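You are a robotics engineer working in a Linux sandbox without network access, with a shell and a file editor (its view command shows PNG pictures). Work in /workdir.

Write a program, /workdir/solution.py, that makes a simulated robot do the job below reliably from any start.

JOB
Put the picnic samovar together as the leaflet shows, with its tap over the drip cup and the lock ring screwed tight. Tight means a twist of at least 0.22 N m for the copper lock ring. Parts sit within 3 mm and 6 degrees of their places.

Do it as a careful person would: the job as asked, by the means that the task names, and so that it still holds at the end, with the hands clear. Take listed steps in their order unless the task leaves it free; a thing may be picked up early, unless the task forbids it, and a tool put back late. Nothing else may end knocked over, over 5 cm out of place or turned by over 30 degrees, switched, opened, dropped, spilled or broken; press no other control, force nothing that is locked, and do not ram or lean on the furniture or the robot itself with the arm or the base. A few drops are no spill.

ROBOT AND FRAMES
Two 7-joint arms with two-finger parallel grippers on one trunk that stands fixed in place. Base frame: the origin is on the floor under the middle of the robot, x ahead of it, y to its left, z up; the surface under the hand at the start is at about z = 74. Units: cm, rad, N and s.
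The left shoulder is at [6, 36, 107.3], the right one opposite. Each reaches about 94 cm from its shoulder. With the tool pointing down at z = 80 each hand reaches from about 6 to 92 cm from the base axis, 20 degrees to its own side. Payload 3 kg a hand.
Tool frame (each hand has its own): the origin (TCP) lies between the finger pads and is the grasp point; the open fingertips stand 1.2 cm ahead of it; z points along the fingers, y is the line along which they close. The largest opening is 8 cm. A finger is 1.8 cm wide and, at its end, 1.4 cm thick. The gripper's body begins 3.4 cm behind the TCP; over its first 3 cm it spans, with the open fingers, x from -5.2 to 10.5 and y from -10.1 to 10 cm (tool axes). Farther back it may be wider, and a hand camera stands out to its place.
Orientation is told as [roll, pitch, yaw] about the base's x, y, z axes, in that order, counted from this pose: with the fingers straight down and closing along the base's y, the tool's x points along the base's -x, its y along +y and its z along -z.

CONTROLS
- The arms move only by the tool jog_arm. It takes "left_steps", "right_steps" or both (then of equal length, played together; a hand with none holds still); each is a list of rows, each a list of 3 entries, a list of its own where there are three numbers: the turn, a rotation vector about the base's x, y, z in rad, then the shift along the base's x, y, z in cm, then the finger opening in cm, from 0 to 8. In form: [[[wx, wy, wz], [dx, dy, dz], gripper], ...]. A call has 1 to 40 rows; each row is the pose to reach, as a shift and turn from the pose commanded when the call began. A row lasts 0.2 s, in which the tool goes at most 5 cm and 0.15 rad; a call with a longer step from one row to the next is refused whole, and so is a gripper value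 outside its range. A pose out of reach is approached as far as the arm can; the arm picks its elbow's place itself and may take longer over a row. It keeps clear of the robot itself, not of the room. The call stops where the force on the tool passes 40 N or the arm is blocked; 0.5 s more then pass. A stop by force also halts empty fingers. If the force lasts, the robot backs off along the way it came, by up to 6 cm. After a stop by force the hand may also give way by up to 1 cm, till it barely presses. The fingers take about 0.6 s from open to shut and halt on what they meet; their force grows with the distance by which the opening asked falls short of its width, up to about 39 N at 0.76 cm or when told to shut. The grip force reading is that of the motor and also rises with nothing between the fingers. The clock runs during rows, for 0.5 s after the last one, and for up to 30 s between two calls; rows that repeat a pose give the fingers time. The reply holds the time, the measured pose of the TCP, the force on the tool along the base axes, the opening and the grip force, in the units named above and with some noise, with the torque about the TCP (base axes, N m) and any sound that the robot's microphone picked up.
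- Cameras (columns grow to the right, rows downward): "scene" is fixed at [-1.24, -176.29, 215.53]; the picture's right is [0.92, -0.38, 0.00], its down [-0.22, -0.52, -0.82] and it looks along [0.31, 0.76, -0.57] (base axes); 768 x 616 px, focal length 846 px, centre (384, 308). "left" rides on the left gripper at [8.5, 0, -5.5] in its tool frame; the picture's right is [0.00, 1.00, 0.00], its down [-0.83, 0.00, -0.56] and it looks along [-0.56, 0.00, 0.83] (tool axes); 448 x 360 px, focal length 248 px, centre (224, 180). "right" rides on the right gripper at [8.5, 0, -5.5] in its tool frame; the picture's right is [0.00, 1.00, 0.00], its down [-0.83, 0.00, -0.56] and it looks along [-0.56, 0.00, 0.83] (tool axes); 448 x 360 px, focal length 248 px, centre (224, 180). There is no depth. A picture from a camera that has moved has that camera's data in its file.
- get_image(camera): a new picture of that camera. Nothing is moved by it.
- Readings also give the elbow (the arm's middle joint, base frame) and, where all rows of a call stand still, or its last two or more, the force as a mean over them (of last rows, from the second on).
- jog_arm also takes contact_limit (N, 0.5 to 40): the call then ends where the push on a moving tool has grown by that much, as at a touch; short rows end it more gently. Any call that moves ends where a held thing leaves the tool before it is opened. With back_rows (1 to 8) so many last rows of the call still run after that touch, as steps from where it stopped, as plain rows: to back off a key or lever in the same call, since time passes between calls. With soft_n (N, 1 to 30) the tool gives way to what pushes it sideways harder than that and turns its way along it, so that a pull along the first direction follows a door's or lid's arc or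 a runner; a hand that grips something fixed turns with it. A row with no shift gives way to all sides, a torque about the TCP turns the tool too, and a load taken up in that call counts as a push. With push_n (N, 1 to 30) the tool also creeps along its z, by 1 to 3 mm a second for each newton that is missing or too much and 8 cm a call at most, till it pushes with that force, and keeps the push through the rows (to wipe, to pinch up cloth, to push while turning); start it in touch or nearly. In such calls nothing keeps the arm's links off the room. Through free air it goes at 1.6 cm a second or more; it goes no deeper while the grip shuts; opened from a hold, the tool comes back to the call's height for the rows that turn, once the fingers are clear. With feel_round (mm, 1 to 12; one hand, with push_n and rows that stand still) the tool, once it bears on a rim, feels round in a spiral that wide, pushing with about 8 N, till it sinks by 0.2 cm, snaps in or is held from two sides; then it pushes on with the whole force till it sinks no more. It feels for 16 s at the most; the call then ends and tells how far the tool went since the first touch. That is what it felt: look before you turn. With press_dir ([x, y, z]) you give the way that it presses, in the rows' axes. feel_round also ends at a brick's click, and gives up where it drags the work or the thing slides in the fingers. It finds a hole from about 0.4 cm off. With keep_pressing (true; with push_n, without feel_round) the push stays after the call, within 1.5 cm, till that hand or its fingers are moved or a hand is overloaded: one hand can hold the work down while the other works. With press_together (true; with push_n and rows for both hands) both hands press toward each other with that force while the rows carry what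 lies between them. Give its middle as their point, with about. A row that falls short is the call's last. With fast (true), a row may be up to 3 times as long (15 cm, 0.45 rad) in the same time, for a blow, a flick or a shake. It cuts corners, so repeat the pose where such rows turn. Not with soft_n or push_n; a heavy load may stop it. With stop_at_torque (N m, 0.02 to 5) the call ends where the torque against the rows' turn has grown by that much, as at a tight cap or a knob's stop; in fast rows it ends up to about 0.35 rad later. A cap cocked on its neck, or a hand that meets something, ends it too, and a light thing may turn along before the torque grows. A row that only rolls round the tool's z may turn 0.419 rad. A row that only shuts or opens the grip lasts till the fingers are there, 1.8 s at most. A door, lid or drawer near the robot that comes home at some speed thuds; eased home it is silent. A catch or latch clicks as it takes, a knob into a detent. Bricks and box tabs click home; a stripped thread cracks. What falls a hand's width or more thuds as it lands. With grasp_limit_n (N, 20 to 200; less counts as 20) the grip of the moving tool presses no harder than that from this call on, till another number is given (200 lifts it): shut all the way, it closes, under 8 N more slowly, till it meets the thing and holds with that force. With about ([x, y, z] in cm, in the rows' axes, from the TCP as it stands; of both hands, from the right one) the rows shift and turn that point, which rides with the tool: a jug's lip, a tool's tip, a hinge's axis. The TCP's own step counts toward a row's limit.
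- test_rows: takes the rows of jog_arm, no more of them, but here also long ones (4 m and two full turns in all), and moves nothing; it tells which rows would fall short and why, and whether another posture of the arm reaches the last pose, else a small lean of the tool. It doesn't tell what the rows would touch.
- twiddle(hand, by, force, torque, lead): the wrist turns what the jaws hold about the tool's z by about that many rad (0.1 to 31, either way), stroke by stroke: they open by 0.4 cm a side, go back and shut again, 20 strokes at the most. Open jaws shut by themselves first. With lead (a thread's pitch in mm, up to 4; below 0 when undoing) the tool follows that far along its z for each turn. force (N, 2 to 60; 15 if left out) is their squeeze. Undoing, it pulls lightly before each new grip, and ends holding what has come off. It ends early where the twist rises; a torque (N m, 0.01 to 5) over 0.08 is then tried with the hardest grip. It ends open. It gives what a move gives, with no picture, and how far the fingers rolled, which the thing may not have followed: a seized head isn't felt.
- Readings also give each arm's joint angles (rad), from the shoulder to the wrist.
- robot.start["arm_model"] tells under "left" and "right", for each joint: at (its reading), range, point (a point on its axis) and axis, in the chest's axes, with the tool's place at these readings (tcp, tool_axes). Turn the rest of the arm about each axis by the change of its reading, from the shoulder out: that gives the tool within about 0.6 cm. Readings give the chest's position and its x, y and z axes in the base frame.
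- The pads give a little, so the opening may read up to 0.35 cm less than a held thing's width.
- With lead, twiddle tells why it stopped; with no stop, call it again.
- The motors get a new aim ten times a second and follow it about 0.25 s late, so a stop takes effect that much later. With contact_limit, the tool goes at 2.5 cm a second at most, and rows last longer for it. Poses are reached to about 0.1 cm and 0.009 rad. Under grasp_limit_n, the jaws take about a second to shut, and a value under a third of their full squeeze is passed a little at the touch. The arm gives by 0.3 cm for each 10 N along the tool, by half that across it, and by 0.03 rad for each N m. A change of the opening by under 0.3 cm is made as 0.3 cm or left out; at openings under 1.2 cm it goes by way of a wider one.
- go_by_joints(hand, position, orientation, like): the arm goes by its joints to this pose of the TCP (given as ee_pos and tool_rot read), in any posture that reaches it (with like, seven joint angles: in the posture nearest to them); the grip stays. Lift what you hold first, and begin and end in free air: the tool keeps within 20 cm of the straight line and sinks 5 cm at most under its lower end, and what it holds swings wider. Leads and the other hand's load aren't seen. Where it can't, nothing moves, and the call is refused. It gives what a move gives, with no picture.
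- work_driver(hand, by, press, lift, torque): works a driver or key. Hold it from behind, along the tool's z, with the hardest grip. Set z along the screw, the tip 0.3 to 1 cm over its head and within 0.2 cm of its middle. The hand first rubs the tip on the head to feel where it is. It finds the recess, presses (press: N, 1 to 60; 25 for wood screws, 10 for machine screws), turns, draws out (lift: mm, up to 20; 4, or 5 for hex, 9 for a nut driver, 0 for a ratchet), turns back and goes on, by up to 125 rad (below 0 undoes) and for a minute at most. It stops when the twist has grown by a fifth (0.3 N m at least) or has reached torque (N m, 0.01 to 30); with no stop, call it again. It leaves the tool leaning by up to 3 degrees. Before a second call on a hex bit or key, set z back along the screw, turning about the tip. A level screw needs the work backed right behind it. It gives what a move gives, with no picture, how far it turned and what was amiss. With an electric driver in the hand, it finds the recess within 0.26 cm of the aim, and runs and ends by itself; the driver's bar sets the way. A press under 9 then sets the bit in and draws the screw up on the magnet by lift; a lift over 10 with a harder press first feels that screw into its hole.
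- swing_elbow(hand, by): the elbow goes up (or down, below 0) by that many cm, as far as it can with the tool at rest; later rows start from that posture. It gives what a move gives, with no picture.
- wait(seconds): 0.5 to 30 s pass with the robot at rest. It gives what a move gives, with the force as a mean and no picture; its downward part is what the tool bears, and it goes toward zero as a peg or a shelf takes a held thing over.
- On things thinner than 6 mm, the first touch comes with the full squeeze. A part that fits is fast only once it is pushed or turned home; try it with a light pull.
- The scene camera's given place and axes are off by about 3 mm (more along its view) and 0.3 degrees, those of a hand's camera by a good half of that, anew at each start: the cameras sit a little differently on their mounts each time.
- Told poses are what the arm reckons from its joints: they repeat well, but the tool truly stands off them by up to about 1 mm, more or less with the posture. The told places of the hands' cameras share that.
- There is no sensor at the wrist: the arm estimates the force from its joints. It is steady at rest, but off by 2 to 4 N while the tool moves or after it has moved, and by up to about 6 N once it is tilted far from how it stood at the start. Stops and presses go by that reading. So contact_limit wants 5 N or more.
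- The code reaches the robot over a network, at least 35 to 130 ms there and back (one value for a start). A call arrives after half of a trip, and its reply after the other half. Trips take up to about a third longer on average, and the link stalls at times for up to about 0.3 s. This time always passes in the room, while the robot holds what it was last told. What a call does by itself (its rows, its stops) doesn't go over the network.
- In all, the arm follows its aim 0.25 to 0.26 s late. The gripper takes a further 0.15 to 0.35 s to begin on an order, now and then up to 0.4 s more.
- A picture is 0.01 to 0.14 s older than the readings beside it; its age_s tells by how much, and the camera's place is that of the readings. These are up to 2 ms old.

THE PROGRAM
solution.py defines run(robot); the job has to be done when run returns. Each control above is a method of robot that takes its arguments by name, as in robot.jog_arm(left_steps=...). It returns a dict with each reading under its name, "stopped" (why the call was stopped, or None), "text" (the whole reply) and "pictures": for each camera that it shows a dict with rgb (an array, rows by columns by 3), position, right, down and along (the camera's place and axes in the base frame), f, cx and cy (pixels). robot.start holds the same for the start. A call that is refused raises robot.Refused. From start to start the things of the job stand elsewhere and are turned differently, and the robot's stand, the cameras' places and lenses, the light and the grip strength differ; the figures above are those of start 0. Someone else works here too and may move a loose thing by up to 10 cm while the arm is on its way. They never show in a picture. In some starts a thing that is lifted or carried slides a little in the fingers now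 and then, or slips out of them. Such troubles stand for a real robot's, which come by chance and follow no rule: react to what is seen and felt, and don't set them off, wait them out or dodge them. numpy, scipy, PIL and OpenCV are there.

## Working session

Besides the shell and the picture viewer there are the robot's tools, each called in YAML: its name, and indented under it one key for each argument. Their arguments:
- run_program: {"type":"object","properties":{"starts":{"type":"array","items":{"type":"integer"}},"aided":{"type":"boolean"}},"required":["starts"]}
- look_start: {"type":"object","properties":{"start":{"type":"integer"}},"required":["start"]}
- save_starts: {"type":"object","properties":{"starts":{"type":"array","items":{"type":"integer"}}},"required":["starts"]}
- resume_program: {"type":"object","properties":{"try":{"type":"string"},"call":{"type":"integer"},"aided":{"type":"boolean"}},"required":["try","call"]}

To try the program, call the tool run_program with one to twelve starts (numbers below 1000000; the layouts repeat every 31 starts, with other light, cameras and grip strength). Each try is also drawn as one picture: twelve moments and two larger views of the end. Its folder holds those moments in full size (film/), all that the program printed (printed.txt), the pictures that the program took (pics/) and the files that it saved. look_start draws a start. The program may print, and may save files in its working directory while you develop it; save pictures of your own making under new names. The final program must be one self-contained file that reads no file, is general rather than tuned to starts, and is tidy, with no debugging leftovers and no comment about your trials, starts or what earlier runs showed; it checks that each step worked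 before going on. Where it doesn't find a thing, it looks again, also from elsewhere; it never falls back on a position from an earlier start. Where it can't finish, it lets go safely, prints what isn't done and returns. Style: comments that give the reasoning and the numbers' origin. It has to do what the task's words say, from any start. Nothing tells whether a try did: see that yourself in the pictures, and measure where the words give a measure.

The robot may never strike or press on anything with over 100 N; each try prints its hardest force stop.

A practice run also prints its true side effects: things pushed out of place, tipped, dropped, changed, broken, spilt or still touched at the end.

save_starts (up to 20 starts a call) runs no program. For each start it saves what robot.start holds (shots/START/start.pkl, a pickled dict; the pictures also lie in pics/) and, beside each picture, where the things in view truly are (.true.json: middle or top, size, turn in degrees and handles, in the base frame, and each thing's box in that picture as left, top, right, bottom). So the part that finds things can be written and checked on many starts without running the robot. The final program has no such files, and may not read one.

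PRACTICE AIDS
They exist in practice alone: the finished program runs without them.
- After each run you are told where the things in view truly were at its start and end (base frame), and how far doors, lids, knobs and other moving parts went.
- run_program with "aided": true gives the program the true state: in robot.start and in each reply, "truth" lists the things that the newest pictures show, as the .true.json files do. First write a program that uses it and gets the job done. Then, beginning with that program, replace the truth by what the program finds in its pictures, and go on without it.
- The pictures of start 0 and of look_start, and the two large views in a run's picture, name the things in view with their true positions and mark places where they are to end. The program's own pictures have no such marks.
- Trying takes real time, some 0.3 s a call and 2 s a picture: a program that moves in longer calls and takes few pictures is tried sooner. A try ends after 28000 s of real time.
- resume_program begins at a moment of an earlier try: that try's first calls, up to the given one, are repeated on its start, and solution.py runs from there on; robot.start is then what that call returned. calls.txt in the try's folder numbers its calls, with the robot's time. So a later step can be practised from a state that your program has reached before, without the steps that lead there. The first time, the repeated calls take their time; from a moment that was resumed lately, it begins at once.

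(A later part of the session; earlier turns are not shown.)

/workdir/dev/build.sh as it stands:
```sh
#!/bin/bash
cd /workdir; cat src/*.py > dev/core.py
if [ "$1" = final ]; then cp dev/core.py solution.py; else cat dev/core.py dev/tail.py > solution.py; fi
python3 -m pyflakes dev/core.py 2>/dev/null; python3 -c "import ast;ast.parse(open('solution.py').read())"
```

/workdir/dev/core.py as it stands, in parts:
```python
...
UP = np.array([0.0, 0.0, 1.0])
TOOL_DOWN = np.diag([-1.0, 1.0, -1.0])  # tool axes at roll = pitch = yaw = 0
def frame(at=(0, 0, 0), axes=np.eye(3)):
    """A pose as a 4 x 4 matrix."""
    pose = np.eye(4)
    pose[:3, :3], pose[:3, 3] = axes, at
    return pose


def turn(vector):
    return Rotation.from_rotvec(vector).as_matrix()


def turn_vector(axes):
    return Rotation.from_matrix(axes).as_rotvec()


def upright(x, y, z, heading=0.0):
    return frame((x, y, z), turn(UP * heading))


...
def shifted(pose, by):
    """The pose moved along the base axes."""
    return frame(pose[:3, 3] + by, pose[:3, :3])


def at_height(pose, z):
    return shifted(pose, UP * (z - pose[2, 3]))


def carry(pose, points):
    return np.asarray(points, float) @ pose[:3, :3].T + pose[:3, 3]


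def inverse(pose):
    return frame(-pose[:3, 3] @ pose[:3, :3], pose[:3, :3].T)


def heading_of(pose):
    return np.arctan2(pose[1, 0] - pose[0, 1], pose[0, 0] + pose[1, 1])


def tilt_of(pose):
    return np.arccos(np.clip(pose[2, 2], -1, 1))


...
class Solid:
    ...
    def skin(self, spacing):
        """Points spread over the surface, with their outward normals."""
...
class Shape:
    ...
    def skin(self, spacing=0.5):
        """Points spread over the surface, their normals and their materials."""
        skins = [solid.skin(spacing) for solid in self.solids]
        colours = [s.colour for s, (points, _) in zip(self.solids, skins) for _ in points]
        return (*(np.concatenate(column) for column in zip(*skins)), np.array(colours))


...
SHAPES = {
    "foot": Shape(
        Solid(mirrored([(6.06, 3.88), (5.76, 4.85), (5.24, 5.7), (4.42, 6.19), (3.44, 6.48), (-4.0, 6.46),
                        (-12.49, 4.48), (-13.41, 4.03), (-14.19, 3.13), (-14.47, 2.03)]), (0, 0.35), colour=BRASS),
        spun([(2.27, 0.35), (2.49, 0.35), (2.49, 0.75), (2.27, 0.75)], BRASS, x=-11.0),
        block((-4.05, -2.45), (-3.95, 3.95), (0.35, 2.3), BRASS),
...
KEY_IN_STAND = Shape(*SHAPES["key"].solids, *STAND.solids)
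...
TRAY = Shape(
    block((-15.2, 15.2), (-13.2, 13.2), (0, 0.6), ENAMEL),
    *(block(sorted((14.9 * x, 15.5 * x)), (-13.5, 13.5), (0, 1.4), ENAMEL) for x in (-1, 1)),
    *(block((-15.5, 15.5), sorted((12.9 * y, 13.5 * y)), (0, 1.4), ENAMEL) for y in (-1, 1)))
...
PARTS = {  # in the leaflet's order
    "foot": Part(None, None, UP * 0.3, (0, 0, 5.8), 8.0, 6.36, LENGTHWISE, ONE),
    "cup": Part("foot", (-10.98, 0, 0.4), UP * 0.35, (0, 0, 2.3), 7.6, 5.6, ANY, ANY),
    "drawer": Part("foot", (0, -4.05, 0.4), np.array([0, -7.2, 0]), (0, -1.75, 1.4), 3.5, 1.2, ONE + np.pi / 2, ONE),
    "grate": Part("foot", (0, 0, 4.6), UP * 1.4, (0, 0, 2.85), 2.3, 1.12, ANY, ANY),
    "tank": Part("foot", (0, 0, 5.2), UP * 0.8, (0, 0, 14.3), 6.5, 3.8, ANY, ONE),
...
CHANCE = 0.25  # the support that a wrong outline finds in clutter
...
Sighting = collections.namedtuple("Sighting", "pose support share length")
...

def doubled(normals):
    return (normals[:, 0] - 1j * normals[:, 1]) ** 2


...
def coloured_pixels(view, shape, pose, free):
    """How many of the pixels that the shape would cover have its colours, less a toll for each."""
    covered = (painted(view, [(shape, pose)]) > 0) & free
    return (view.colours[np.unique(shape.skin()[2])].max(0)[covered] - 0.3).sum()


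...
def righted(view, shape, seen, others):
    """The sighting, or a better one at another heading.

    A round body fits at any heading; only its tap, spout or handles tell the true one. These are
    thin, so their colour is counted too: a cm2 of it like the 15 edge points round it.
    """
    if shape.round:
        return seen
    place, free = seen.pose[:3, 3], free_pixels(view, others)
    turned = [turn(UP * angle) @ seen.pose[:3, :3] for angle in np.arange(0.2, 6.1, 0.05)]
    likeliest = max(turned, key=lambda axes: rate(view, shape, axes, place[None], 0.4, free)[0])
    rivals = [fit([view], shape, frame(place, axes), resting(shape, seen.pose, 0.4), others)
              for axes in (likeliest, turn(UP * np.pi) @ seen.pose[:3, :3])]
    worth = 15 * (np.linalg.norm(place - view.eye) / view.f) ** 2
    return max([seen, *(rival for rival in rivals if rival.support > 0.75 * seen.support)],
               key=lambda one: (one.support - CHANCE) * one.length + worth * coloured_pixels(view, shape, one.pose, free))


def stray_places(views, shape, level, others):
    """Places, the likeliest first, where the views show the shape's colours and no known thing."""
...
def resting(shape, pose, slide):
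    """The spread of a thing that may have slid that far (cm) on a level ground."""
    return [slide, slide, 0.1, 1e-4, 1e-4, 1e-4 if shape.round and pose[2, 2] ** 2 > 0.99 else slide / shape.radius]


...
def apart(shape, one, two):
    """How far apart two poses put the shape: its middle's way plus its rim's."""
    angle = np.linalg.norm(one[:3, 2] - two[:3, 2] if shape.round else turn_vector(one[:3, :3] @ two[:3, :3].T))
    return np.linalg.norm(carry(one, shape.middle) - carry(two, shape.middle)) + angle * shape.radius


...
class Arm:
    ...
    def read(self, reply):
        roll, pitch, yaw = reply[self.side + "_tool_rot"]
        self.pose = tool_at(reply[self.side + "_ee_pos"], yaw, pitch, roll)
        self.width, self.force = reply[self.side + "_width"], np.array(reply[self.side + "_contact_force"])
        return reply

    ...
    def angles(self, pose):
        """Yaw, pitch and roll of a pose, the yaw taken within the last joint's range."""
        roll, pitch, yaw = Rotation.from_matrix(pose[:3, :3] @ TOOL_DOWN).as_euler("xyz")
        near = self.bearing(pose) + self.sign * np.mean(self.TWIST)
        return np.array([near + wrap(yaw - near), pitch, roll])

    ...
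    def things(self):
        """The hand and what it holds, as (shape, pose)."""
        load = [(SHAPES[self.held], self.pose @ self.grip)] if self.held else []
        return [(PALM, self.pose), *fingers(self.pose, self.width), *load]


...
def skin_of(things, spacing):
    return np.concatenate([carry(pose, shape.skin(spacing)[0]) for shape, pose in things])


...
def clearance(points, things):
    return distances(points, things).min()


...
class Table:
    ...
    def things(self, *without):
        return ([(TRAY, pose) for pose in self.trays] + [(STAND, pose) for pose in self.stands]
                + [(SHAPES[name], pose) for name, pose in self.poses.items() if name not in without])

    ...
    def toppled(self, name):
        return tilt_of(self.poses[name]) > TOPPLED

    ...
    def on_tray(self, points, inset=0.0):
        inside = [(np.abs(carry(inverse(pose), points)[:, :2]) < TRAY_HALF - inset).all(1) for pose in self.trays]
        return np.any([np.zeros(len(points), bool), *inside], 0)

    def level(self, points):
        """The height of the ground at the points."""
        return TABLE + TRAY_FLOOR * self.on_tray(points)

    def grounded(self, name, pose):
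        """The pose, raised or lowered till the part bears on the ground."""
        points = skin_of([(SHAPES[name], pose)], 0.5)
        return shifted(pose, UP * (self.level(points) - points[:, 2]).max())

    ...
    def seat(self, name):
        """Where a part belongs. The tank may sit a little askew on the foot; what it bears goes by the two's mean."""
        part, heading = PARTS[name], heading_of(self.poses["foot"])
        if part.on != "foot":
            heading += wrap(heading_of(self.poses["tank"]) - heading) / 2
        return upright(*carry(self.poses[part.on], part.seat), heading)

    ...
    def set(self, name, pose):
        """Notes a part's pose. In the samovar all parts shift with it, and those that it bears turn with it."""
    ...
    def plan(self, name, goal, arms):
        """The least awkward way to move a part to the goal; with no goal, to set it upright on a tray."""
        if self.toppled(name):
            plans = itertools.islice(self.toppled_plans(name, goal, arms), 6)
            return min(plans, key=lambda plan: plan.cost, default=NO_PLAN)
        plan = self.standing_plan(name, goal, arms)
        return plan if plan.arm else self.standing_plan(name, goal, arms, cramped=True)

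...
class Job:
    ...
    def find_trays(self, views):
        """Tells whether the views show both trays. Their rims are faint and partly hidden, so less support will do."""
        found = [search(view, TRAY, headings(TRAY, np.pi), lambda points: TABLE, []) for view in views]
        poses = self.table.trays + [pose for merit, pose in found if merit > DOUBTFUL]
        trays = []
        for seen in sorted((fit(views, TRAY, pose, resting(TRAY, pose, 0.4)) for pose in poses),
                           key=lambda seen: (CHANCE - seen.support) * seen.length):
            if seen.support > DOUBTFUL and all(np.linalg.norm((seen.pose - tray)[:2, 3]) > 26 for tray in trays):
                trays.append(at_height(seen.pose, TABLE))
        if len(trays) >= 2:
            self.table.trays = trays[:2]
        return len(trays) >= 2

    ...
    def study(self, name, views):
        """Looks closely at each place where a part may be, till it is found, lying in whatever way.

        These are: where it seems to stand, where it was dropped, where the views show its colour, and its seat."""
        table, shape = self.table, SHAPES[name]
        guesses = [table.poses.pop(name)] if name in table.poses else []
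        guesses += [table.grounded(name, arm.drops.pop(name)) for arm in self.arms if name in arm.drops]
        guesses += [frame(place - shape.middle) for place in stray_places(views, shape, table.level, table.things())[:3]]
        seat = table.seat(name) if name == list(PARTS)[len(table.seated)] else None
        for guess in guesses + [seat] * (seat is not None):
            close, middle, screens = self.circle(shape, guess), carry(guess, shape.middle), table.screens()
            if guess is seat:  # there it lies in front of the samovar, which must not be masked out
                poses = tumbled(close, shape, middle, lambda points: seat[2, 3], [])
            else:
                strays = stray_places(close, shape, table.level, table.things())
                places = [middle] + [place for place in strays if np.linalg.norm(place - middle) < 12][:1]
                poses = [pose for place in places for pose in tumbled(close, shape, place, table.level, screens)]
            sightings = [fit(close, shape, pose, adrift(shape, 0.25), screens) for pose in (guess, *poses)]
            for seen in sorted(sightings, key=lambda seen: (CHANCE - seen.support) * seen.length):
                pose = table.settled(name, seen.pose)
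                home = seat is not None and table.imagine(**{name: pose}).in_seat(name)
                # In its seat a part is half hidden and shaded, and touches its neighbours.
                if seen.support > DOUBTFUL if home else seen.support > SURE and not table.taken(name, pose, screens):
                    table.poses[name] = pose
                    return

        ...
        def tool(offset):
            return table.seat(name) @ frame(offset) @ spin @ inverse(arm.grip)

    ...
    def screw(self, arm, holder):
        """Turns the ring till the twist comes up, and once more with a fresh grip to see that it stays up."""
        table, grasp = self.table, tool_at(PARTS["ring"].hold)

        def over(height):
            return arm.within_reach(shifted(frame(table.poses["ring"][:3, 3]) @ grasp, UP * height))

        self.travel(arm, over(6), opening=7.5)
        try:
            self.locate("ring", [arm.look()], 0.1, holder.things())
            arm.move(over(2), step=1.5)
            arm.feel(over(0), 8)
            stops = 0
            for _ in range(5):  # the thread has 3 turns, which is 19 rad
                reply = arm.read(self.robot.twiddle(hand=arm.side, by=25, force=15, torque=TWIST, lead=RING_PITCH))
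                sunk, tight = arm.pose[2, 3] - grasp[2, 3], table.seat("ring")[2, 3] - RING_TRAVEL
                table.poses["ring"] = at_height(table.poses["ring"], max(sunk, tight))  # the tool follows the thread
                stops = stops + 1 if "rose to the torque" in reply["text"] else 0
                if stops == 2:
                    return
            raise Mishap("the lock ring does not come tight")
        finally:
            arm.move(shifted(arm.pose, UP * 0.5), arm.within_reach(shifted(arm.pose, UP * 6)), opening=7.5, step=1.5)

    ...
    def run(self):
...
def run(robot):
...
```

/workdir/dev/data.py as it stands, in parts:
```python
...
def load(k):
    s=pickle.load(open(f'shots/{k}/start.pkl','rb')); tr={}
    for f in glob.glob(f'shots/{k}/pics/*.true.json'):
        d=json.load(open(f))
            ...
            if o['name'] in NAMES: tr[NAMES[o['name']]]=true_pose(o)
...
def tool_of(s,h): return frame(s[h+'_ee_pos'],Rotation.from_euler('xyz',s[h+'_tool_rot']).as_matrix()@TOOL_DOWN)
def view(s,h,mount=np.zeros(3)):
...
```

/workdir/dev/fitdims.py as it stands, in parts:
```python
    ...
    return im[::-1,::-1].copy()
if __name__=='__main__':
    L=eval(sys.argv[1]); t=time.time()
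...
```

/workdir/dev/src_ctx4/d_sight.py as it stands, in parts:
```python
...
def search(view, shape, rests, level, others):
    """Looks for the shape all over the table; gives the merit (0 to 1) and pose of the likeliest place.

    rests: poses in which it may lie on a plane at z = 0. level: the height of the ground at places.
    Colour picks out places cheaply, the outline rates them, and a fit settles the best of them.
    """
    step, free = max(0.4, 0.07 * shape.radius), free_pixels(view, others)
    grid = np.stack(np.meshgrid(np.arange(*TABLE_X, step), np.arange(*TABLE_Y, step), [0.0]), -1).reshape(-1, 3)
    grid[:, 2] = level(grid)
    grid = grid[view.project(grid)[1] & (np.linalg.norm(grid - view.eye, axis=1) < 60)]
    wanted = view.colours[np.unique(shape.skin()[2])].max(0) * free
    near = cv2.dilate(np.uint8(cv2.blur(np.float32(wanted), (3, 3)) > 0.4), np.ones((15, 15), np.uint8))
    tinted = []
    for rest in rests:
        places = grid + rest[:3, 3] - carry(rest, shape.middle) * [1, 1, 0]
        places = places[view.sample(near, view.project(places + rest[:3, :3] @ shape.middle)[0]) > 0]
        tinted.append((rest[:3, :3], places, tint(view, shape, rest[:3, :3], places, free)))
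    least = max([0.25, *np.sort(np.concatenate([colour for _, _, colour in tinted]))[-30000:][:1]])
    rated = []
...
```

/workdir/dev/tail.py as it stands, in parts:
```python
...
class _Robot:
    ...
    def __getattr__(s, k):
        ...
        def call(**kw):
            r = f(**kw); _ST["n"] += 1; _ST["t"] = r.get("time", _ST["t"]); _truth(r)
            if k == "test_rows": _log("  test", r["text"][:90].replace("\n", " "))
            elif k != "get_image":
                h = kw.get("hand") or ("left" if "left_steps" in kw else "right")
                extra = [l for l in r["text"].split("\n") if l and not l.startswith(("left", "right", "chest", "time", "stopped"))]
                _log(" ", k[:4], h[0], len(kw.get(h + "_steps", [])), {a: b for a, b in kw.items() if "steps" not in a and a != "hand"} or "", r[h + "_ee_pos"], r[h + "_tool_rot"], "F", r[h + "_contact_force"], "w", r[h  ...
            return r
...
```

run_program:
  starts: [1,5,8,12]
  aided: true

```text
start 1: the program ran to its end; ended at 12 s after 11 calls; force stops 0; side effects: none; picture: runs/018_start1/film.png
truly, at the start (base frame, cm): samovar foot middle [80.5, -6.1, 77.0], turned -109.0 degrees; ash drawer middle [64.3, -38.1, 75.6], turned -82.0 degrees; samovar tank middle [76.2, 23.5, 82.5], turned -89.0 degrees; iron grate middle [72.3, 10.9, 76.0], turned -89.0 degrees; samovar ring lid middle [84.0, -46.1, 75.9], turned -82.0 degrees; tap key middle [63.3, 10.8, 77.2], turned -89.0 degrees; brass drip cup middle [62.7, 17.8, 75.9], turned -89.0 degrees; samovar crown middle [74.3, -49.4, 76.1], turned -82.0 degrees; blue china cover middle [65.9, -50.0, 76.1], turned -82.0 degrees; blue china pot middle [76.9, -34.7, 77.5], turned -82.0 degrees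; copper lock ring middle [62.3, 26.3, 75.2], turned -89.0 degrees; samovar tank tray middle [73.2, 19.4, 74.9], turned -89.0 degrees; china teapot tray middle [74.8, -41.3, 74.7], turned -82.0 degrees
truly, at the end (base frame, cm): samovar foot middle [80.5, -6.1, 77.0], turned -109.0 degrees; ash drawer middle [64.3, -38.1, 75.6], turned -82.0 degrees; samovar tank middle [76.2, 23.5, 82.5], turned -89.0 degrees; iron grate middle [72.3, 10.9, 76.0], turned -89.0 degrees; samovar ring lid middle [84.0, -46.1, 75.9], turned -82.0 degrees; tap key middle [63.3, 10.8, 77.2], turned -89.0 degrees; brass drip cup middle [62.7, 17.8, 75.9], turned -89.0 degrees; samovar crown middle [74.3, -49.4, 76.1], turned -82.0 degrees; blue china cover middle [65.9, -50.0, 76.1], turned -82.0 degrees; blue china pot middle [76.9, -34.7, 77.5], turned -82.0 degrees; copper lock ring middle [62.3, 26.3, 75.2], turned -89.0 degrees; samovar tank tray middle [73.2, 19.4, 74.9], turned -89.0 degrees; china teapot tray middle [74.8, -41.3, 74.7], turned -82.0 degrees
     ~~~~~~~~~~~~~~~^^^^^^^
  File "solution.py", line 1387, in find_trays
    found = [search(view, TRAY, headings(TRAY, np.pi), lambda points: TABLE, []) for view in views]
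             ~~~~~~^^^^^^^^^^^^^^^^^^^^^^^^^^^^^^^^^^^^^^^^^^^^^^^^^^^^^^^^^^^^^
  File "solution.py", line 1907, in g
    try: r = f(*a, **k)
             ~^^^^^^^^^
  File "solution.py", line 678, in search
    grid = table_grid(step, level)
  File "solution.py", line 668, in table_grid
    return grid + UP * level(grid)[:, None]
                       ~~~~~~~~~~~^^^^^^^^^
TypeError: 'float' object is not subscriptable

calls 11 time 11.9 pictures 3

start 5: the program ran to its end; ended at 14 s after 13 calls; force stops 0; side effects: none; picture: runs/018_start5/film.png
truly, at the start (base frame, cm): samovar foot middle [71.1, -1.8, 77.0], turned -97.0 degrees; ash drawer middle [64.2, -28.2, 75.6], turned -96.0 degrees; samovar tank middle [77.4, 31.0, 82.5], turned -93.0 degrees; iron grate middle [72.6, 18.8, 76.0], turned -93.0 degrees; samovar ring lid middle [81.5, -40.7, 75.9], turned -96.0 degrees; tap key middle [63.6, 19.3, 77.2], turned -93.0 degrees; brass drip cup middle [63.5, 26.3, 75.9], turned -93.0 degrees; samovar crown middle [71.3, -41.6, 76.1], turned -96.0 degrees; blue china cover middle [62.9, -40.2, 76.1], turned -96.0 degrees; blue china pot middle [77.3, -27.9, 77.5], turned -96.0 degrees; copper lock ring middle [63.7, 34.8, 75.2], turned -93.0 degrees; samovar tank tray middle [74.1, 27.2, 74.9], turned -93.0 degrees; china teapot tray middle [73.7, -33.8, 74.7], turned -96.0 degrees
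truly, at the end (base frame, cm): samovar foot middle [71.1, -1.8, 77.0], turned -97.0 degrees; ash drawer middle [64.2, -28.2, 75.6], turned -96.0 degrees; samovar tank middle [77.4, 31.0, 82.5], turned -93.0 degrees; iron grate middle [72.6, 18.8, 76.0], turned -93.0 degrees; samovar ring lid middle [81.5, -40.7, 75.9], turned -96.0 degrees; tap key middle [63.6, 19.3, 77.2], turned -93.0 degrees; brass drip cup middle [63.5, 26.3, 75.9], turned -93.0 degrees; samovar crown middle [71.3, -41.6, 76.1], turned -96.0 degrees; blue china cover middle [62.9, -40.2, 76.1], turned -96.0 degrees; blue china pot middle [77.3, -27.9, 77.5], turned -96.0 degrees; copper lock ring middle [63.7, 34.8, 75.2], turned -93.0 degrees; china teapot tray middle [73.7, -33.8, 74.7], turned -96.0 degrees; samovar tank tray middle [74.1, 27.2, 74.9], turned -93.0 degrees
     ~~~~~~~~~~~~~~~^^^^^^^
  File "solution.py", line 1387, in find_trays
    found = [search(view, TRAY, headings(TRAY, np.pi), lambda points: TABLE, []) for view in views]
             ~~~~~~^^^^^^^^^^^^^^^^^^^^^^^^^^^^^^^^^^^^^^^^^^^^^^^^^^^^^^^^^^^^^
  File "solution.py", line 1907, in g
    try: r = f(*a, **k)
             ~^^^^^^^^^
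  File "solution.py", line 678, in search
    grid = table_grid(step, level)
  File "solution.py", line 668, in table_grid
    return grid + UP * level(grid)[:, None]
                       ~~~~~~~~~~~^^^^^^^^^
TypeError: 'float' object is not subscriptable

calls 13 time 14.2 pictures 3

start 8: the program ran to its end; ended at 13 s after 11 calls; force stops 0; side effects: none; picture: runs/018_start8/film.png
truly, at the start (base frame, cm): samovar foot middle [68.7, 3.7, 77.0], turned -77.0 degrees; ash drawer middle [66.7, -22.4, 75.6], turned -93.0 degrees; samovar tank middle [77.5, 42.3, 82.5], turned -95.0 degrees; iron grate middle [72.4, 30.2, 76.0], turned -95.0 degrees; samovar ring lid middle [84.6, -34.0, 75.9], turned -93.0 degrees; tap key middle [63.4, 30.9, 77.2], turned -95.0 degrees; brass drip cup middle [63.5, 37.9, 75.9], turned -95.0 degrees; samovar crown middle [74.5, -35.4, 76.1], turned -93.0 degrees; blue china cover middle [66.0, -34.4, 76.1], turned -93.0 degrees; blue china pot middle [79.8, -21.5, 77.5], turned -93.0 degrees; copper lock ring middle [63.9, 46.4, 75.2], turned -95.0 degrees; china teapot tray middle [76.4, -27.5, 74.7], turned -93.0 degrees
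truly, at the end (base frame, cm): samovar foot middle [68.7, 3.7, 77.0], turned -77.0 degrees; ash drawer middle [66.7, -22.4, 75.6], turned -93.0 degrees; samovar tank middle [77.5, 42.3, 82.5], turned -95.0 degrees; iron grate middle [72.4, 30.2, 76.0], turned -95.0 degrees; samovar ring lid middle [84.6, -34.0, 75.9], turned -93.0 degrees; tap key middle [63.4, 30.9, 77.2], turned -95.0 degrees; brass drip cup middle [63.5, 37.9, 75.9], turned -95.0 degrees; samovar crown middle [74.5, -35.4, 76.1], turned -93.0 degrees; blue china cover middle [66.0, -34.4, 76.1], turned -93.0 degrees; blue china pot middle [79.8, -21.5, 77.5], turned -93.0 degrees; copper lock ring middle [63.9, 46.4, 75.2], turned -95.0 degrees; china teapot tray middle [76.4, -27.5, 74.7], turned -93.0 degrees
     ~~~~~~~~~~~~~~~^^^^^^^
  File "solution.py", line 1387, in find_trays
    found = [search(view, TRAY, headings(TRAY, np.pi), lambda points: TABLE, []) for view in views]
             ~~~~~~^^^^^^^^^^^^^^^^^^^^^^^^^^^^^^^^^^^^^^^^^^^^^^^^^^^^^^^^^^^^^
  File "solution.py", line 1907, in g
    try: r = f(*a, **k)
             ~^^^^^^^^^
  File "solution.py", line 678, in search
    grid = table_grid(step, level)
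  File "solution.py", line 668, in table_grid
    return grid + UP * level(grid)[:, None]
                       ~~~~~~~~~~~^^^^^^^^^
TypeError: 'float' object is not subscriptable

calls 11 time 13.0 pictures 3

start 12: the program ran to its end; ended at 11 s after 11 calls; force stops 0; side effects: none; picture: runs/018_start12/film.png
truly, at the start (base frame, cm): samovar foot middle [79.5, -6.9, 77.0], turned -103.0 degrees; ash drawer middle [65.8, -29.4, 75.6], turned -86.0 degrees; samovar tank middle [76.9, 27.4, 82.5], turned -94.0 degrees; iron grate middle [72.0, 15.2, 76.0], turned -94.0 degrees; samovar ring lid middle [85.1, -38.5, 75.9], turned -86.0 degrees; tap key middle [63.0, 15.7, 77.2], turned -94.0 degrees; brass drip cup middle [63.0, 22.7, 75.9], turned -94.0 degrees; samovar crown middle [75.2, -41.3, 76.1], turned -86.0 degrees; blue china cover middle [66.7, -41.4, 76.1], turned -86.0 degrees; blue china pot middle [78.7, -26.8, 77.5], turned -86.0 degrees; copper lock ring middle [63.2, 31.2, 75.2], turned -94.0 degrees; china teapot tray middle [76.1, -33.2, 74.7], turned -86.0 degrees; samovar tank tray middle [73.6, 23.6, 74.9], turned -94.0 degrees
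truly, at the end (base frame, cm): samovar foot middle [79.5, -6.9, 77.0], turned -103.0 degrees; ash drawer middle [65.8, -29.4, 75.6], turned -86.0 degrees; samovar tank middle [76.9, 27.4, 82.5], turned -94.0 degrees; iron grate middle [72.0, 15.2, 76.0], turned -94.0 degrees; samovar ring lid middle [85.1, -38.5, 75.9], turned -86.0 degrees; tap key middle [63.0, 15.7, 77.2], turned -94.0 degrees; brass drip cup middle [63.0, 22.7, 75.9], turned -94.0 degrees; samovar crown middle [75.2, -41.3, 76.1], turned -86.0 degrees; blue china cover middle [66.7, -41.4, 76.1], turned -86.0 degrees; blue china pot middle [78.7, -26.8, 77.5], turned -86.0 degrees; copper lock ring middle [63.2, 31.2, 75.2], turned -94.0 degrees; samovar tank tray middle [73.6, 23.6, 74.9], turned -94.0 degrees; china teapot tray middle [76.1, -33.2, 74.7], turned -86.0 degrees
     ~~~~~~~~~~~~~~~^^^^^^^
  File "solution.py", line 1387, in find_trays
    found = [search(view, TRAY, headings(TRAY, np.pi), lambda points: TABLE, []) for view in views]
             ~~~~~~^^^^^^^^^^^^^^^^^^^^^^^^^^^^^^^^^^^^^^^^^^^^^^^^^^^^^^^^^^^^^
  File "solution.py", line 1907, in g
    try: r = f(*a, **k)
             ~^^^^^^^^^
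  File "solution.py", line 678, in search
    grid = table_grid(step, level)
  File "solution.py", line 668, in table_grid
    return grid + UP * level(grid)[:, None]
                       ~~~~~~~~~~~^^^^^^^^^
TypeError: 'float' object is not subscriptable

calls 11 time 10.8 pictures 3
```

```bash
cd /workdir && python - <<'E'
def sub(path, a, b):
    s=open(path).read(); assert s.count(a)==1,(path,a,s.count(a)); open(path,'w').write(s.replace(a,b))
sub('src/d_sight.py','''    return grid + UP * level(grid)[:, None]
''','''    grid[:, 2] = level(grid)
    return grid
''')
sub('src/d_sight.py','''    worth = 15 * (np.linalg.norm(place - view.eye) / view.f) ** 2
    return max([seen, *(rival for rival in rivals if rival.support > 0.75 * seen.support)],
               key=lambda one: (one.support - CHANCE) * one.length + worth * coloured_pixels(view, shape, one.pose, free))''','''    worth = 15 * (np.linalg.norm(place - view.eye) / view.f) ** 2
    return max([seen, *(rival for rival in rivals if rival.support > 0.75 * seen.support)],
               key=lambda one: weight(one) + worth * coloured_pixels(view, shape, one.pose, free))''')
sub('src/d_sight.py','''def doubled(normals):''','''def weight(seen):
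    """How many more edge points speak for a sighting than would by chance."""
    return (seen.support - CHANCE) * seen.length


def doubled(normals):''')
sub('src/g_job.py','''        for seen in sorted((fit(views, TRAY, pose, resting(TRAY, pose, 0.4)) for pose in poses),
                           key=lambda seen: (CHANCE - seen.support) * seen.length):''','''        for seen in sorted((fit(views, TRAY, pose, resting(TRAY, pose, 0.4)) for pose in poses), key=weight)[::-1]:''')
sub('src/g_job.py','''            for seen in sorted(sightings, key=lambda seen: (CHANCE - seen.support) * seen.length):''','''            for seen in sorted(sightings, key=weight)[::-1]:''')
sub('src/g_job.py','''        guesses += [frame(place - shape.middle) for place in stray_places(views, shape, table.level, table.things())[:3]]
''','''        guesses += [frame(at - shape.middle) for at in stray_places(views, shape, table.level, table.things())[:3]]
''')
E
sh dev/build.sh
cat > dev/mock.py <<'E'
"""Kinematic stand-in with true-pose vision: finds coding errors and planning dead ends."""
from data import *
import core, traceback
NAME={id(s):n for n,s in SHAPES.items()}
class World:
    class Refused(Exception): pass
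    def __init__(s,k,drops,seed=0):
        st,tr=load(k); s2,tr2=load(k+31); tr={**tr2,**tr}; s.start=st; s.true=tr; s.rng=np.random.default_rng(seed)
        s.tool={h:tool_of(st,h) for h in('left','right')}; s.w={h:8.0 for h in s.tool}; s.hold={}; s.drops=dict(drops); s.n=0; s.went=0; s.pic=st['pictures']['left']
    def reply(s,**k):
        r=dict(stopped=None,text='',**k) if 'text' not in k and 'stopped' not in k else {**dict(stopped=None,text=''),**k}
        for h,T in s.tool.items():
            r[h+'_ee_pos']=T[:3,3]; r[h+'_tool_rot']=Rotation.from_matrix(T[:3,:3]@TOOL_DOWN).as_euler('xyz'); r[h+'_width']=s.w[h]; r[h+'_contact_force']=[0,0,0]
        return r
    def test_rows(s,**k): return dict(text='every row is in reach')
    def get_image(s,camera): return dict(pictures={camera:s.pic})
    def twiddle(s,hand,**k):
        s.true['ring']=at_height(s.true['ring'],s.true['tank'][2,3]+13.3); s.tool[hand]=at_height(s.tool[hand],s.true['ring'][2,3]+1.35); return s.reply(text='rose to the torque')
    def jog_arm(s,**k):
        s.n+=1; h='left' if 'left_steps' in k else 'right'; T0=s.tool[h]; prev=np.zeros(6)
        for w,d,g in k[h+'_steps']:
            if np.linalg.norm(np.subtract(d,prev[3:]))>5 or np.linalg.norm(turn_vector(turn(w)@turn(prev[:3]).T))>0.15: raise s.Refused('long step')
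            step=np.linalg.norm(np.subtract(d,prev[3:])); prev=np.r_[w,d]
            s.tool[h]=frame(T0[:3,3]+d,turn(w)@T0[:3,:3])
            if h in s.hold:
                n,G=s.hold[h]; new=s.tool[h]@G
                if n=='foot':
                    for o in s.job.table.seated:
                        if o!='foot': s.true[o]=new@inverse(s.true['foot'])@s.true[o]
                s.true[n]=new; s.went+=step
                if g>s.w[h]+0.2:
                    del s.hold[h]; s.w[h]=g; s.settle(n)
                elif n in s.drops and s.went>10:
                    tilt=s.drops.pop(n); del s.hold[h]; s.w[h]=0; s.fall(n,tilt); return s.reply(stopped='the held thing left the tool')
            elif g<s.w[h]-1e-6 and (g==0 or abs(g-5.3)<1e-6):
                if g==0:
                    n,p=s.lastplan; s.hold[h]=(n,inverse(s.tool[h])@s.true[n]); s.w[h]=p.width; s.went=0
                else: s.w[h]=5.6
            elif not (abs(g-5.3)<1e-6): s.w[h]=g
        return s.reply()
    def settle(s,n):
        T=s.job.table; p=s.true[n]
        if n!='foot' and PARTS[n].on in T.seated and np.linalg.norm(T.seat(n)[:3,3]-p[:3,3])<1: s.true[n]=upright(*T.seat(n)[:3,3],heading_of(p)); return
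        if tilt_of(p)<0.6: s.true[n]=T.grounded(n,upright(*p[:3,3],heading_of(p)))
        else: s.true[n]=rest(T,n,p)
        print('   set down',n,'tilt',round(tilt_of(p),2),'->',round(tilt_of(s.true[n]),2))
    def fall(s,n,tilt):
        T=s.job.table
        for _ in range(500):
            p=shifted(frame(s.true[n][:3,3],turn(UP*s.rng.uniform(0,7))@turn([tilt,0,0])@turn(UP*s.rng.uniform(0,7))),np.r_[s.rng.normal(size=2)*6,0])
            p=rest(T,n,p); pts=skin_of([(SHAPES[n],p)],0.5)
            if clearance(pts,[t for t in T.things(n) if t[0] is not TRAY])>0.3 and len(set(T.on_tray(pts,-0.2))|set(T.on_tray(pts,0.8)))==1 and 58<pts[:,0].min() and pts[:,0].max()<90: break
        s.true[n]=p; print('   DROP',n,p[:3,3],'tilt',round(tilt_of(p),2))
def rest(T,n,p):
    "rolls downhill to a stable pose on a plane"
    pts=SHAPES[n].skin(0.4)[0]; c=pts.mean(0); R=p[:3,:3]; rng=np.random.default_rng(1)
    def h(R): return -((pts-c)@R[2]).min()
    for st in np.repeat([0.05,0.02,0.005],300):
        Q=turn(np.r_[rng.normal(size=2)*st,0])@R
        if h(Q)<h(R): R=Q
    q=frame(carry(p,c)-R@c,R)
    if tilt_of(q)<0.05: q=upright(*q[:3,3],heading_of(q))
    return T.grounded(n,q)
def play(k,drops={},seed=0,verbose=True):
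    W=World(k,drops,seed)
    class V:
        def __init__(s,*a): pass
    core.View=V; core.mount_error=lambda v:np.zeros(3)
    def name_of(shape): return 'key' if shape is KEY_IN_STAND else NAME.get(id(shape),'foot')
    def fit(views,shape,expected,spread,others=(),about=None):
        if shape is TRAY: return Sighting(expected,0.6,1,500)
        t=W.true[name_of(shape)]
        return Sighting(t,0.7,1,200) if apart(shape,t,expected)<1.5 else Sighting(expected,0.2,1,200)
    cnt=[0]
    def search(view,shape,rests,level,others):
        if shape is TRAY: cnt[0]+=1; return 0.6,W.true['trayL' if cnt[0]%2 else 'trayR']
        t=W.true[name_of(shape)]; return (0.7,t) if tilt_of(t)<0.1 else (0.1,t)
    core.fit=fit; core.search=search; core.righted=lambda view,shape,seen,others:seen
    core.stray_places=lambda views,shape,level,others:[carry(W.true[name_of(shape)],shape.middle)]*bool(views)
    core.tumbled=lambda views,shape,place,level,others:[W.true[name_of(shape)]]
    g=core.Job.__dict__.get('_grasp',core.Job.grasp); core.Job._grasp=g
    def grasp(self,name,plan,*a):
        W.lastplan=(name,plan)
        if self.table.toppled(name): print('   grasp toppled',name,plan.arm.side,f'cost {plan.cost:.0f} w {plan.width}',plan.arm.angles(self.table.poses[name]@plan.grasp),'->',plan.arm.angles(plan.goal@plan.grasp),f'end tilt {tilt_of(plan.goal):.2f}')
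        return g(self,name,plan,*a)
    core.Job.grasp=grasp
    W.job=core.Job(W); t0=time.time()
    try: W.job.run(); res='done'
    except Mishap as e: res=f'NOT DONE {e}'
    except Exception: res=traceback.format_exc()
    print(k,drops,res,W.n,'calls',round(time.time()-t0),'s',flush=True)
if __name__=='__main__':
    for k in eval(sys.argv[1]): play(k,eval(sys.argv[2]) if len(sys.argv)>2 else {},k)
E
python dev/mock.py "[1,5]" 2>&1 | tail -30
```

```text
   set down foot tilt 0.0 -> 0.0
1 {} done 214 calls 23 s
5 {} done 194 calls 20 s
```

```bash
cd /workdir && (timeout 570 python dev/mock.py "[1,5]" "dict(cup=1.57,drawer=1.57,grate=2.5,tank=1.57,key=1.57,lid=3.1,ring=1.57,crown=1.57,pot=1.57,cover=2.5)" 2>&1 | grep -v "trying again" | tail -70) 
```

```text
   set down foot tilt 0.0 -> 0.0
   DROP cup [64.05 16.28 74.6 ] tilt 0.0
   DROP drawer [ 61.59 -33.99  81.15] tilt 1.57
   grasp toppled drawer right cost 10 w 1.18 [-0.64  1.05  0.  ] -> [-0.64 -0.45  0.  ] end tilt 0.07
   set down drawer tilt 0.07 -> 0.0
   DROP grate [85.41 12.41 76.84] tilt 2.34
   set down tank tilt 0.0 -> 0.0
   grasp toppled grate left cost 43 w 5.2 [-2.94  0.89 -0.3 ] -> [-2.94 -0.45  0.  ] end tilt 0.99
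   set down grate tilt 0.99 -> 0.0
   DROP tank [74.67 15.6  77.41] tilt 1.05
   grasp toppled tank left cost 4 w 3.8 [-0.58 -0.52 -0.  ] -> [-0.58  0.52  0.  ] end tilt 0.00
   set down tank tilt 0.0 -> 0.0
   DROP key [67.34  9.67 75.66] tilt 1.73
neither hand can take the key where it lies; giving up
1 {'cup': 1.57, 'drawer': 1.57, 'grate': 2.5, 'tank': 1.57, 'key': 1.57, 'lid': 3.1, 'ring': 1.57, 'crown': 1.57, 'pot': 1.57, 'cover': 2.5} NOT DONE neither hand can take the key where it lies 434 calls 47 s
   DROP cup [67.81 10.66 74.  ] tilt 0.0
   DROP drawer [ 64.06 -24.98  81.15] tilt 1.57
   grasp toppled drawer right cost 11 w 1.18 [1.17 0.92 0.  ] -> [ 1.17 -0.45 -0.  ] end tilt 0.20
   set down drawer tilt 0.2 -> 0.0
   DROP grate [72.84 10.87 76.23] tilt 2.33
   grasp toppled grate right cost 31 w 5.2 [ 2.45  0.63 -0.24] -> [ 1.41 -0.6  -0.  ] end tilt 1.10
   set down grate tilt 1.1 -> 0.0
   DROP tank [78.88 25.05 79.72] tilt 1.52
   grasp toppled tank left cost 7 w 3.8 [-0.55 -0.6  -0.  ] -> [-1.6   0.92 -0.  ] end tilt 0.00
   set down tank tilt 0.0 -> 0.0
   DROP key [65.5  13.46 74.49] tilt 1.36
neither hand can take the key where it lies; giving up
5 {'cup': 1.57, 'drawer': 1.57, 'grate': 2.5, 'tank': 1.57, 'key': 1.57, 'lid': 3.1, 'ring': 1.57, 'crown': 1.57, 'pot': 1.57, 'cover': 2.5} NOT DONE neither hand can take the key where it lies 404 calls 30 s
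```

run_program:
  starts: [1,5,8,12]
  aided: true

```text
start 1: the program ran to its end; ended at 604 s after 318 calls; force stops 0; side effects: none; picture: runs/019_start1/film.png
truly, at the start (base frame, cm): samovar foot middle [80.5, -6.1, 77.0], turned -109.0 degrees; ash drawer middle [64.3, -38.1, 75.6], turned -82.0 degrees; samovar tank middle [76.2, 23.5, 82.5], turned -89.0 degrees; iron grate middle [72.3, 10.9, 76.0], turned -89.0 degrees; samovar ring lid middle [84.0, -46.1, 75.9], turned -82.0 degrees; tap key middle [63.3, 10.8, 77.2], turned -89.0 degrees; brass drip cup middle [62.7, 17.8, 75.9], turned -89.0 degrees; samovar crown middle [74.3, -49.4, 76.1], turned -82.0 degrees; blue china cover middle [65.9, -50.0, 76.1], turned -82.0 degrees; blue china pot middle [76.9, -34.7, 77.5], turned -82.0 degrees; copper lock ring middle [62.3, 26.3, 75.2], turned -89.0 degrees; samovar tank tray middle [73.2, 19.4, 74.9], turned -89.0 degrees; china teapot tray middle [74.8, -41.3, 74.7], turned -82.0 degrees
truly, at the end (base frame, cm): samovar foot middle [69.9, -1.8, 77.0], turned -102.0 degrees; ash drawer middle [73.6, -4.8, 75.4], turned -103.0 degrees; samovar tank middle [71.3, -2.2, 87.1], turned -103.0 degrees; samovar ring lid middle [74.1, -2.9, 91.2], turned -65.0 degrees; tap key middle [65.8, -1.0, 84.4], turned -103.0 degrees; brass drip cup middle [63.3, -0.4, 75.7], turned -102.0 degrees; samovar crown middle [74.2, -2.9, 95.2], turned 11.0 degrees; blue china cover middle [74.3, -2.8, 102.6], turned -35.0 degrees; blue china pot middle [74.2, -2.6, 98.8], turned -102.0 degrees; copper lock ring middle [74.1, -2.9, 93.1], turned -109.0 degrees; samovar tank tray middle [73.2, 19.4, 74.9], turned -89.0 degrees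; china teapot tray middle [74.8, -41.3, 74.7], turned -82.0 degrees
calls 318 time 604.3 pictures 80

start 5: the program ran to its end; ended at 611 s after 314 calls; force stops 0; side effects: none; picture: runs/019_start5/film.png
truly, at the start (base frame, cm): samovar foot middle [71.1, -1.8, 77.0], turned -97.0 degrees; ash drawer middle [64.2, -28.2, 75.6], turned -96.0 degrees; samovar tank middle [77.4, 31.0, 82.5], turned -93.0 degrees; iron grate middle [72.6, 18.8, 76.0], turned -93.0 degrees; samovar ring lid middle [81.5, -40.7, 75.9], turned -96.0 degrees; tap key middle [63.6, 19.3, 77.2], turned -93.0 degrees; brass drip cup middle [63.5, 26.3, 75.9], turned -93.0 degrees; samovar crown middle [71.3, -41.6, 76.1], turned -96.0 degrees; blue china cover middle [62.9, -40.2, 76.1], turned -96.0 degrees; blue china pot middle [77.3, -27.9, 77.5], turned -96.0 degrees; copper lock ring middle [63.7, 34.8, 75.2], turned -93.0 degrees; samovar tank tray middle [74.1, 27.2, 74.9], turned -93.0 degrees; china teapot tray middle [73.7, -33.8, 74.7], turned -96.0 degrees
truly, at the end (base frame, cm): samovar foot middle [71.3, -1.7, 77.0], turned -97.0 degrees; ash drawer middle [75.2, -4.4, 75.4], turned -97.0 degrees; samovar tank middle [72.6, -1.9, 87.1], turned -95.0 degrees; samovar ring lid middle [75.4, -2.1, 91.2], turned -51.0 degrees; tap key middle [67.0, -1.3, 84.4], turned -95.0 degrees; brass drip cup middle [64.6, -1.0, 75.7], turned -154.0 degrees; samovar crown middle [75.4, -2.1, 95.2], turned -12.0 degrees; blue china cover middle [75.4, -2.1, 102.6], turned -72.0 degrees; blue china pot middle [75.4, -1.9, 98.8], turned -95.0 degrees; copper lock ring middle [75.4, -2.1, 93.1], turned -120.0 degrees; china teapot tray middle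 [73.7, -33.8, 74.7], turned -96.0 degrees; samovar tank tray middle [74.1, 27.2, 74.9], turned -93.0 degrees
the cup is not where it was; trying again
calls 314 time 611.3 pictures 83

start 8: the program ran to its end; ended at 193 s after 110 calls; force stops 0; side effects: none; picture: runs/019_start8/film.png
truly, at the start (base frame, cm): samovar foot middle [68.7, 3.7, 77.0], turned -77.0 degrees; ash drawer middle [66.7, -22.4, 75.6], turned -93.0 degrees; samovar tank middle [77.5, 42.3, 82.5], turned -95.0 degrees; iron grate middle [72.4, 30.2, 76.0], turned -95.0 degrees; samovar ring lid middle [84.6, -34.0, 75.9], turned -93.0 degrees; tap key middle [63.4, 30.9, 77.2], turned -95.0 degrees; brass drip cup middle [63.5, 37.9, 75.9], turned -95.0 degrees; samovar crown middle [74.5, -35.4, 76.1], turned -93.0 degrees; blue china cover middle [66.0, -34.4, 76.1], turned -93.0 degrees; blue china pot middle [79.8, -21.5, 77.5], turned -93.0 degrees; copper lock ring middle [63.9, 46.4, 75.2], turned -95.0 degrees; china teapot tray middle [76.4, -27.5, 74.7], turned -93.0 degrees
truly, at the end (base frame, cm): samovar foot middle [68.6, 4.5, 77.0], turned -88.0 degrees; ash drawer middle [70.8, -27.5, 79.3], turned -69.0 degrees; samovar tank middle [77.5, 42.3, 82.5], turned -95.0 degrees; iron grate middle [72.4, 30.2, 76.0], turned -95.0 degrees; samovar ring lid middle [84.6, -34.0, 75.9], turned -93.0 degrees; tap key middle [63.4, 30.9, 77.2], turned -95.0 degrees; brass drip cup middle [61.9, 4.3, 75.7], turned -166.0 degrees; samovar crown middle [74.5, -35.4, 76.1], turned -93.0 degrees; blue china cover middle [66.0, -34.4, 76.1], turned -93.0 degrees; blue china pot middle [79.8, -21.5, 77.5], turned -93.0 degrees; copper lock ring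 middle [63.9, 46.4, 75.2], turned -95.0 degrees; china teapot tray middle [76.4, -27.5, 74.7], turned -93.0 degrees; samovar tank tray middle [74.1, 38.5, 74.9], turned -95.0 degrees
the drawer is not where it was; trying again
ews); p = self.table.poses.get(name); t = _TRUTH.get(name)
                                           ~~~~~~^^^^^^^^^^^^^^^^^^^
  File "solution.py", line 1446, in study
    guesses += [frame(at - shape.middle) for at in stray_places(views, shape, table.level, table.things())[:3]]
                                                   ~~~~~~~~~~~~^^^^^^^^^^^^^^^^^^^^^^^^^^^^^^^^^^^^^^^^^^^
  File "solution.py", line 746, in stray_places
    for k in np.argsort(-rating)[:(rating > 0.2).sum()]:
                                  ^^^^^^^^^^^^^^^^^^
AttributeError: 'bool' object has no attribute 'sum'

calls 110 time 193.4 pictures 24

start 12: the program ran to its end; ended at 854 s after 403 calls; force stops 1, the hardest at 52 N; side effects: none; picture: runs/019_start12/film.png
truly, at the start (base frame, cm): samovar foot middle [79.5, -6.9, 77.0], turned -103.0 degrees; ash drawer middle [65.8, -29.4, 75.6], turned -86.0 degrees; samovar tank middle [76.9, 27.4, 82.5], turned -94.0 degrees; iron grate middle [72.0, 15.2, 76.0], turned -94.0 degrees; samovar ring lid middle [85.1, -38.5, 75.9], turned -86.0 degrees; tap key middle [63.0, 15.7, 77.2], turned -94.0 degrees; brass drip cup middle [63.0, 22.7, 75.9], turned -94.0 degrees; samovar crown middle [75.2, -41.3, 76.1], turned -86.0 degrees; blue china cover middle [66.7, -41.4, 76.1], turned -86.0 degrees; blue china pot middle [78.7, -26.8, 77.5], turned -86.0 degrees; copper lock ring middle [63.2, 31.2, 75.2], turned -94.0 degrees; china teapot tray middle [76.1, -33.2, 74.7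], turned -86.0 degrees; samovar tank tray middle [73.6, 23.6, 74.9], turned -94.0 degrees
truly, at the end (base frame, cm): samovar foot middle [71.4, 1.3, 77.0], turned -107.0 degrees; ash drawer middle [74.8, -2.1, 75.4], turned -107.0 degrees; samovar tank middle [73.0, 1.7, 87.1], turned -122.0 degrees; samovar ring lid middle [75.6, 0.1, 91.2], turned -76.0 degrees; tap key middle [68.3, 4.6, 84.4], turned -133.0 degrees; brass drip cup middle [62.5, 7.6, 75.6], turned -14.0 degrees; samovar crown middle [75.2, -41.3, 76.1], turned -86.0 degrees; blue china cover middle [66.7, -41.4, 76.1], turned -86.0 degrees; blue china pot middle [78.7, -26.8, 77.5], turned -86.0 degrees; copper lock ring middle [75.5, 0.1, 93.1], turned -151.0 degrees; china teapot tray middle [76.1, -33.2, 74.7], turned -86.0 degrees; samovar tank tray middle [73.6, 23.6, 74.9], turned -94.0 degrees
the foot slipped out of the fingers; trying again
the drawer is not where it was; trying again
the tank is not where it was; trying again
the fingers met something at the tank's handle; trying again
the fingers met something at the tank's handle; trying again
the fingers met something at the tank's handle; trying again
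the fingers met something at the tank's handle; trying again
the fingers met something at the tank's handle; giving up
Not done: the fingers met something at the tank's handle
calls 403 time 853.8 pictures 86
```

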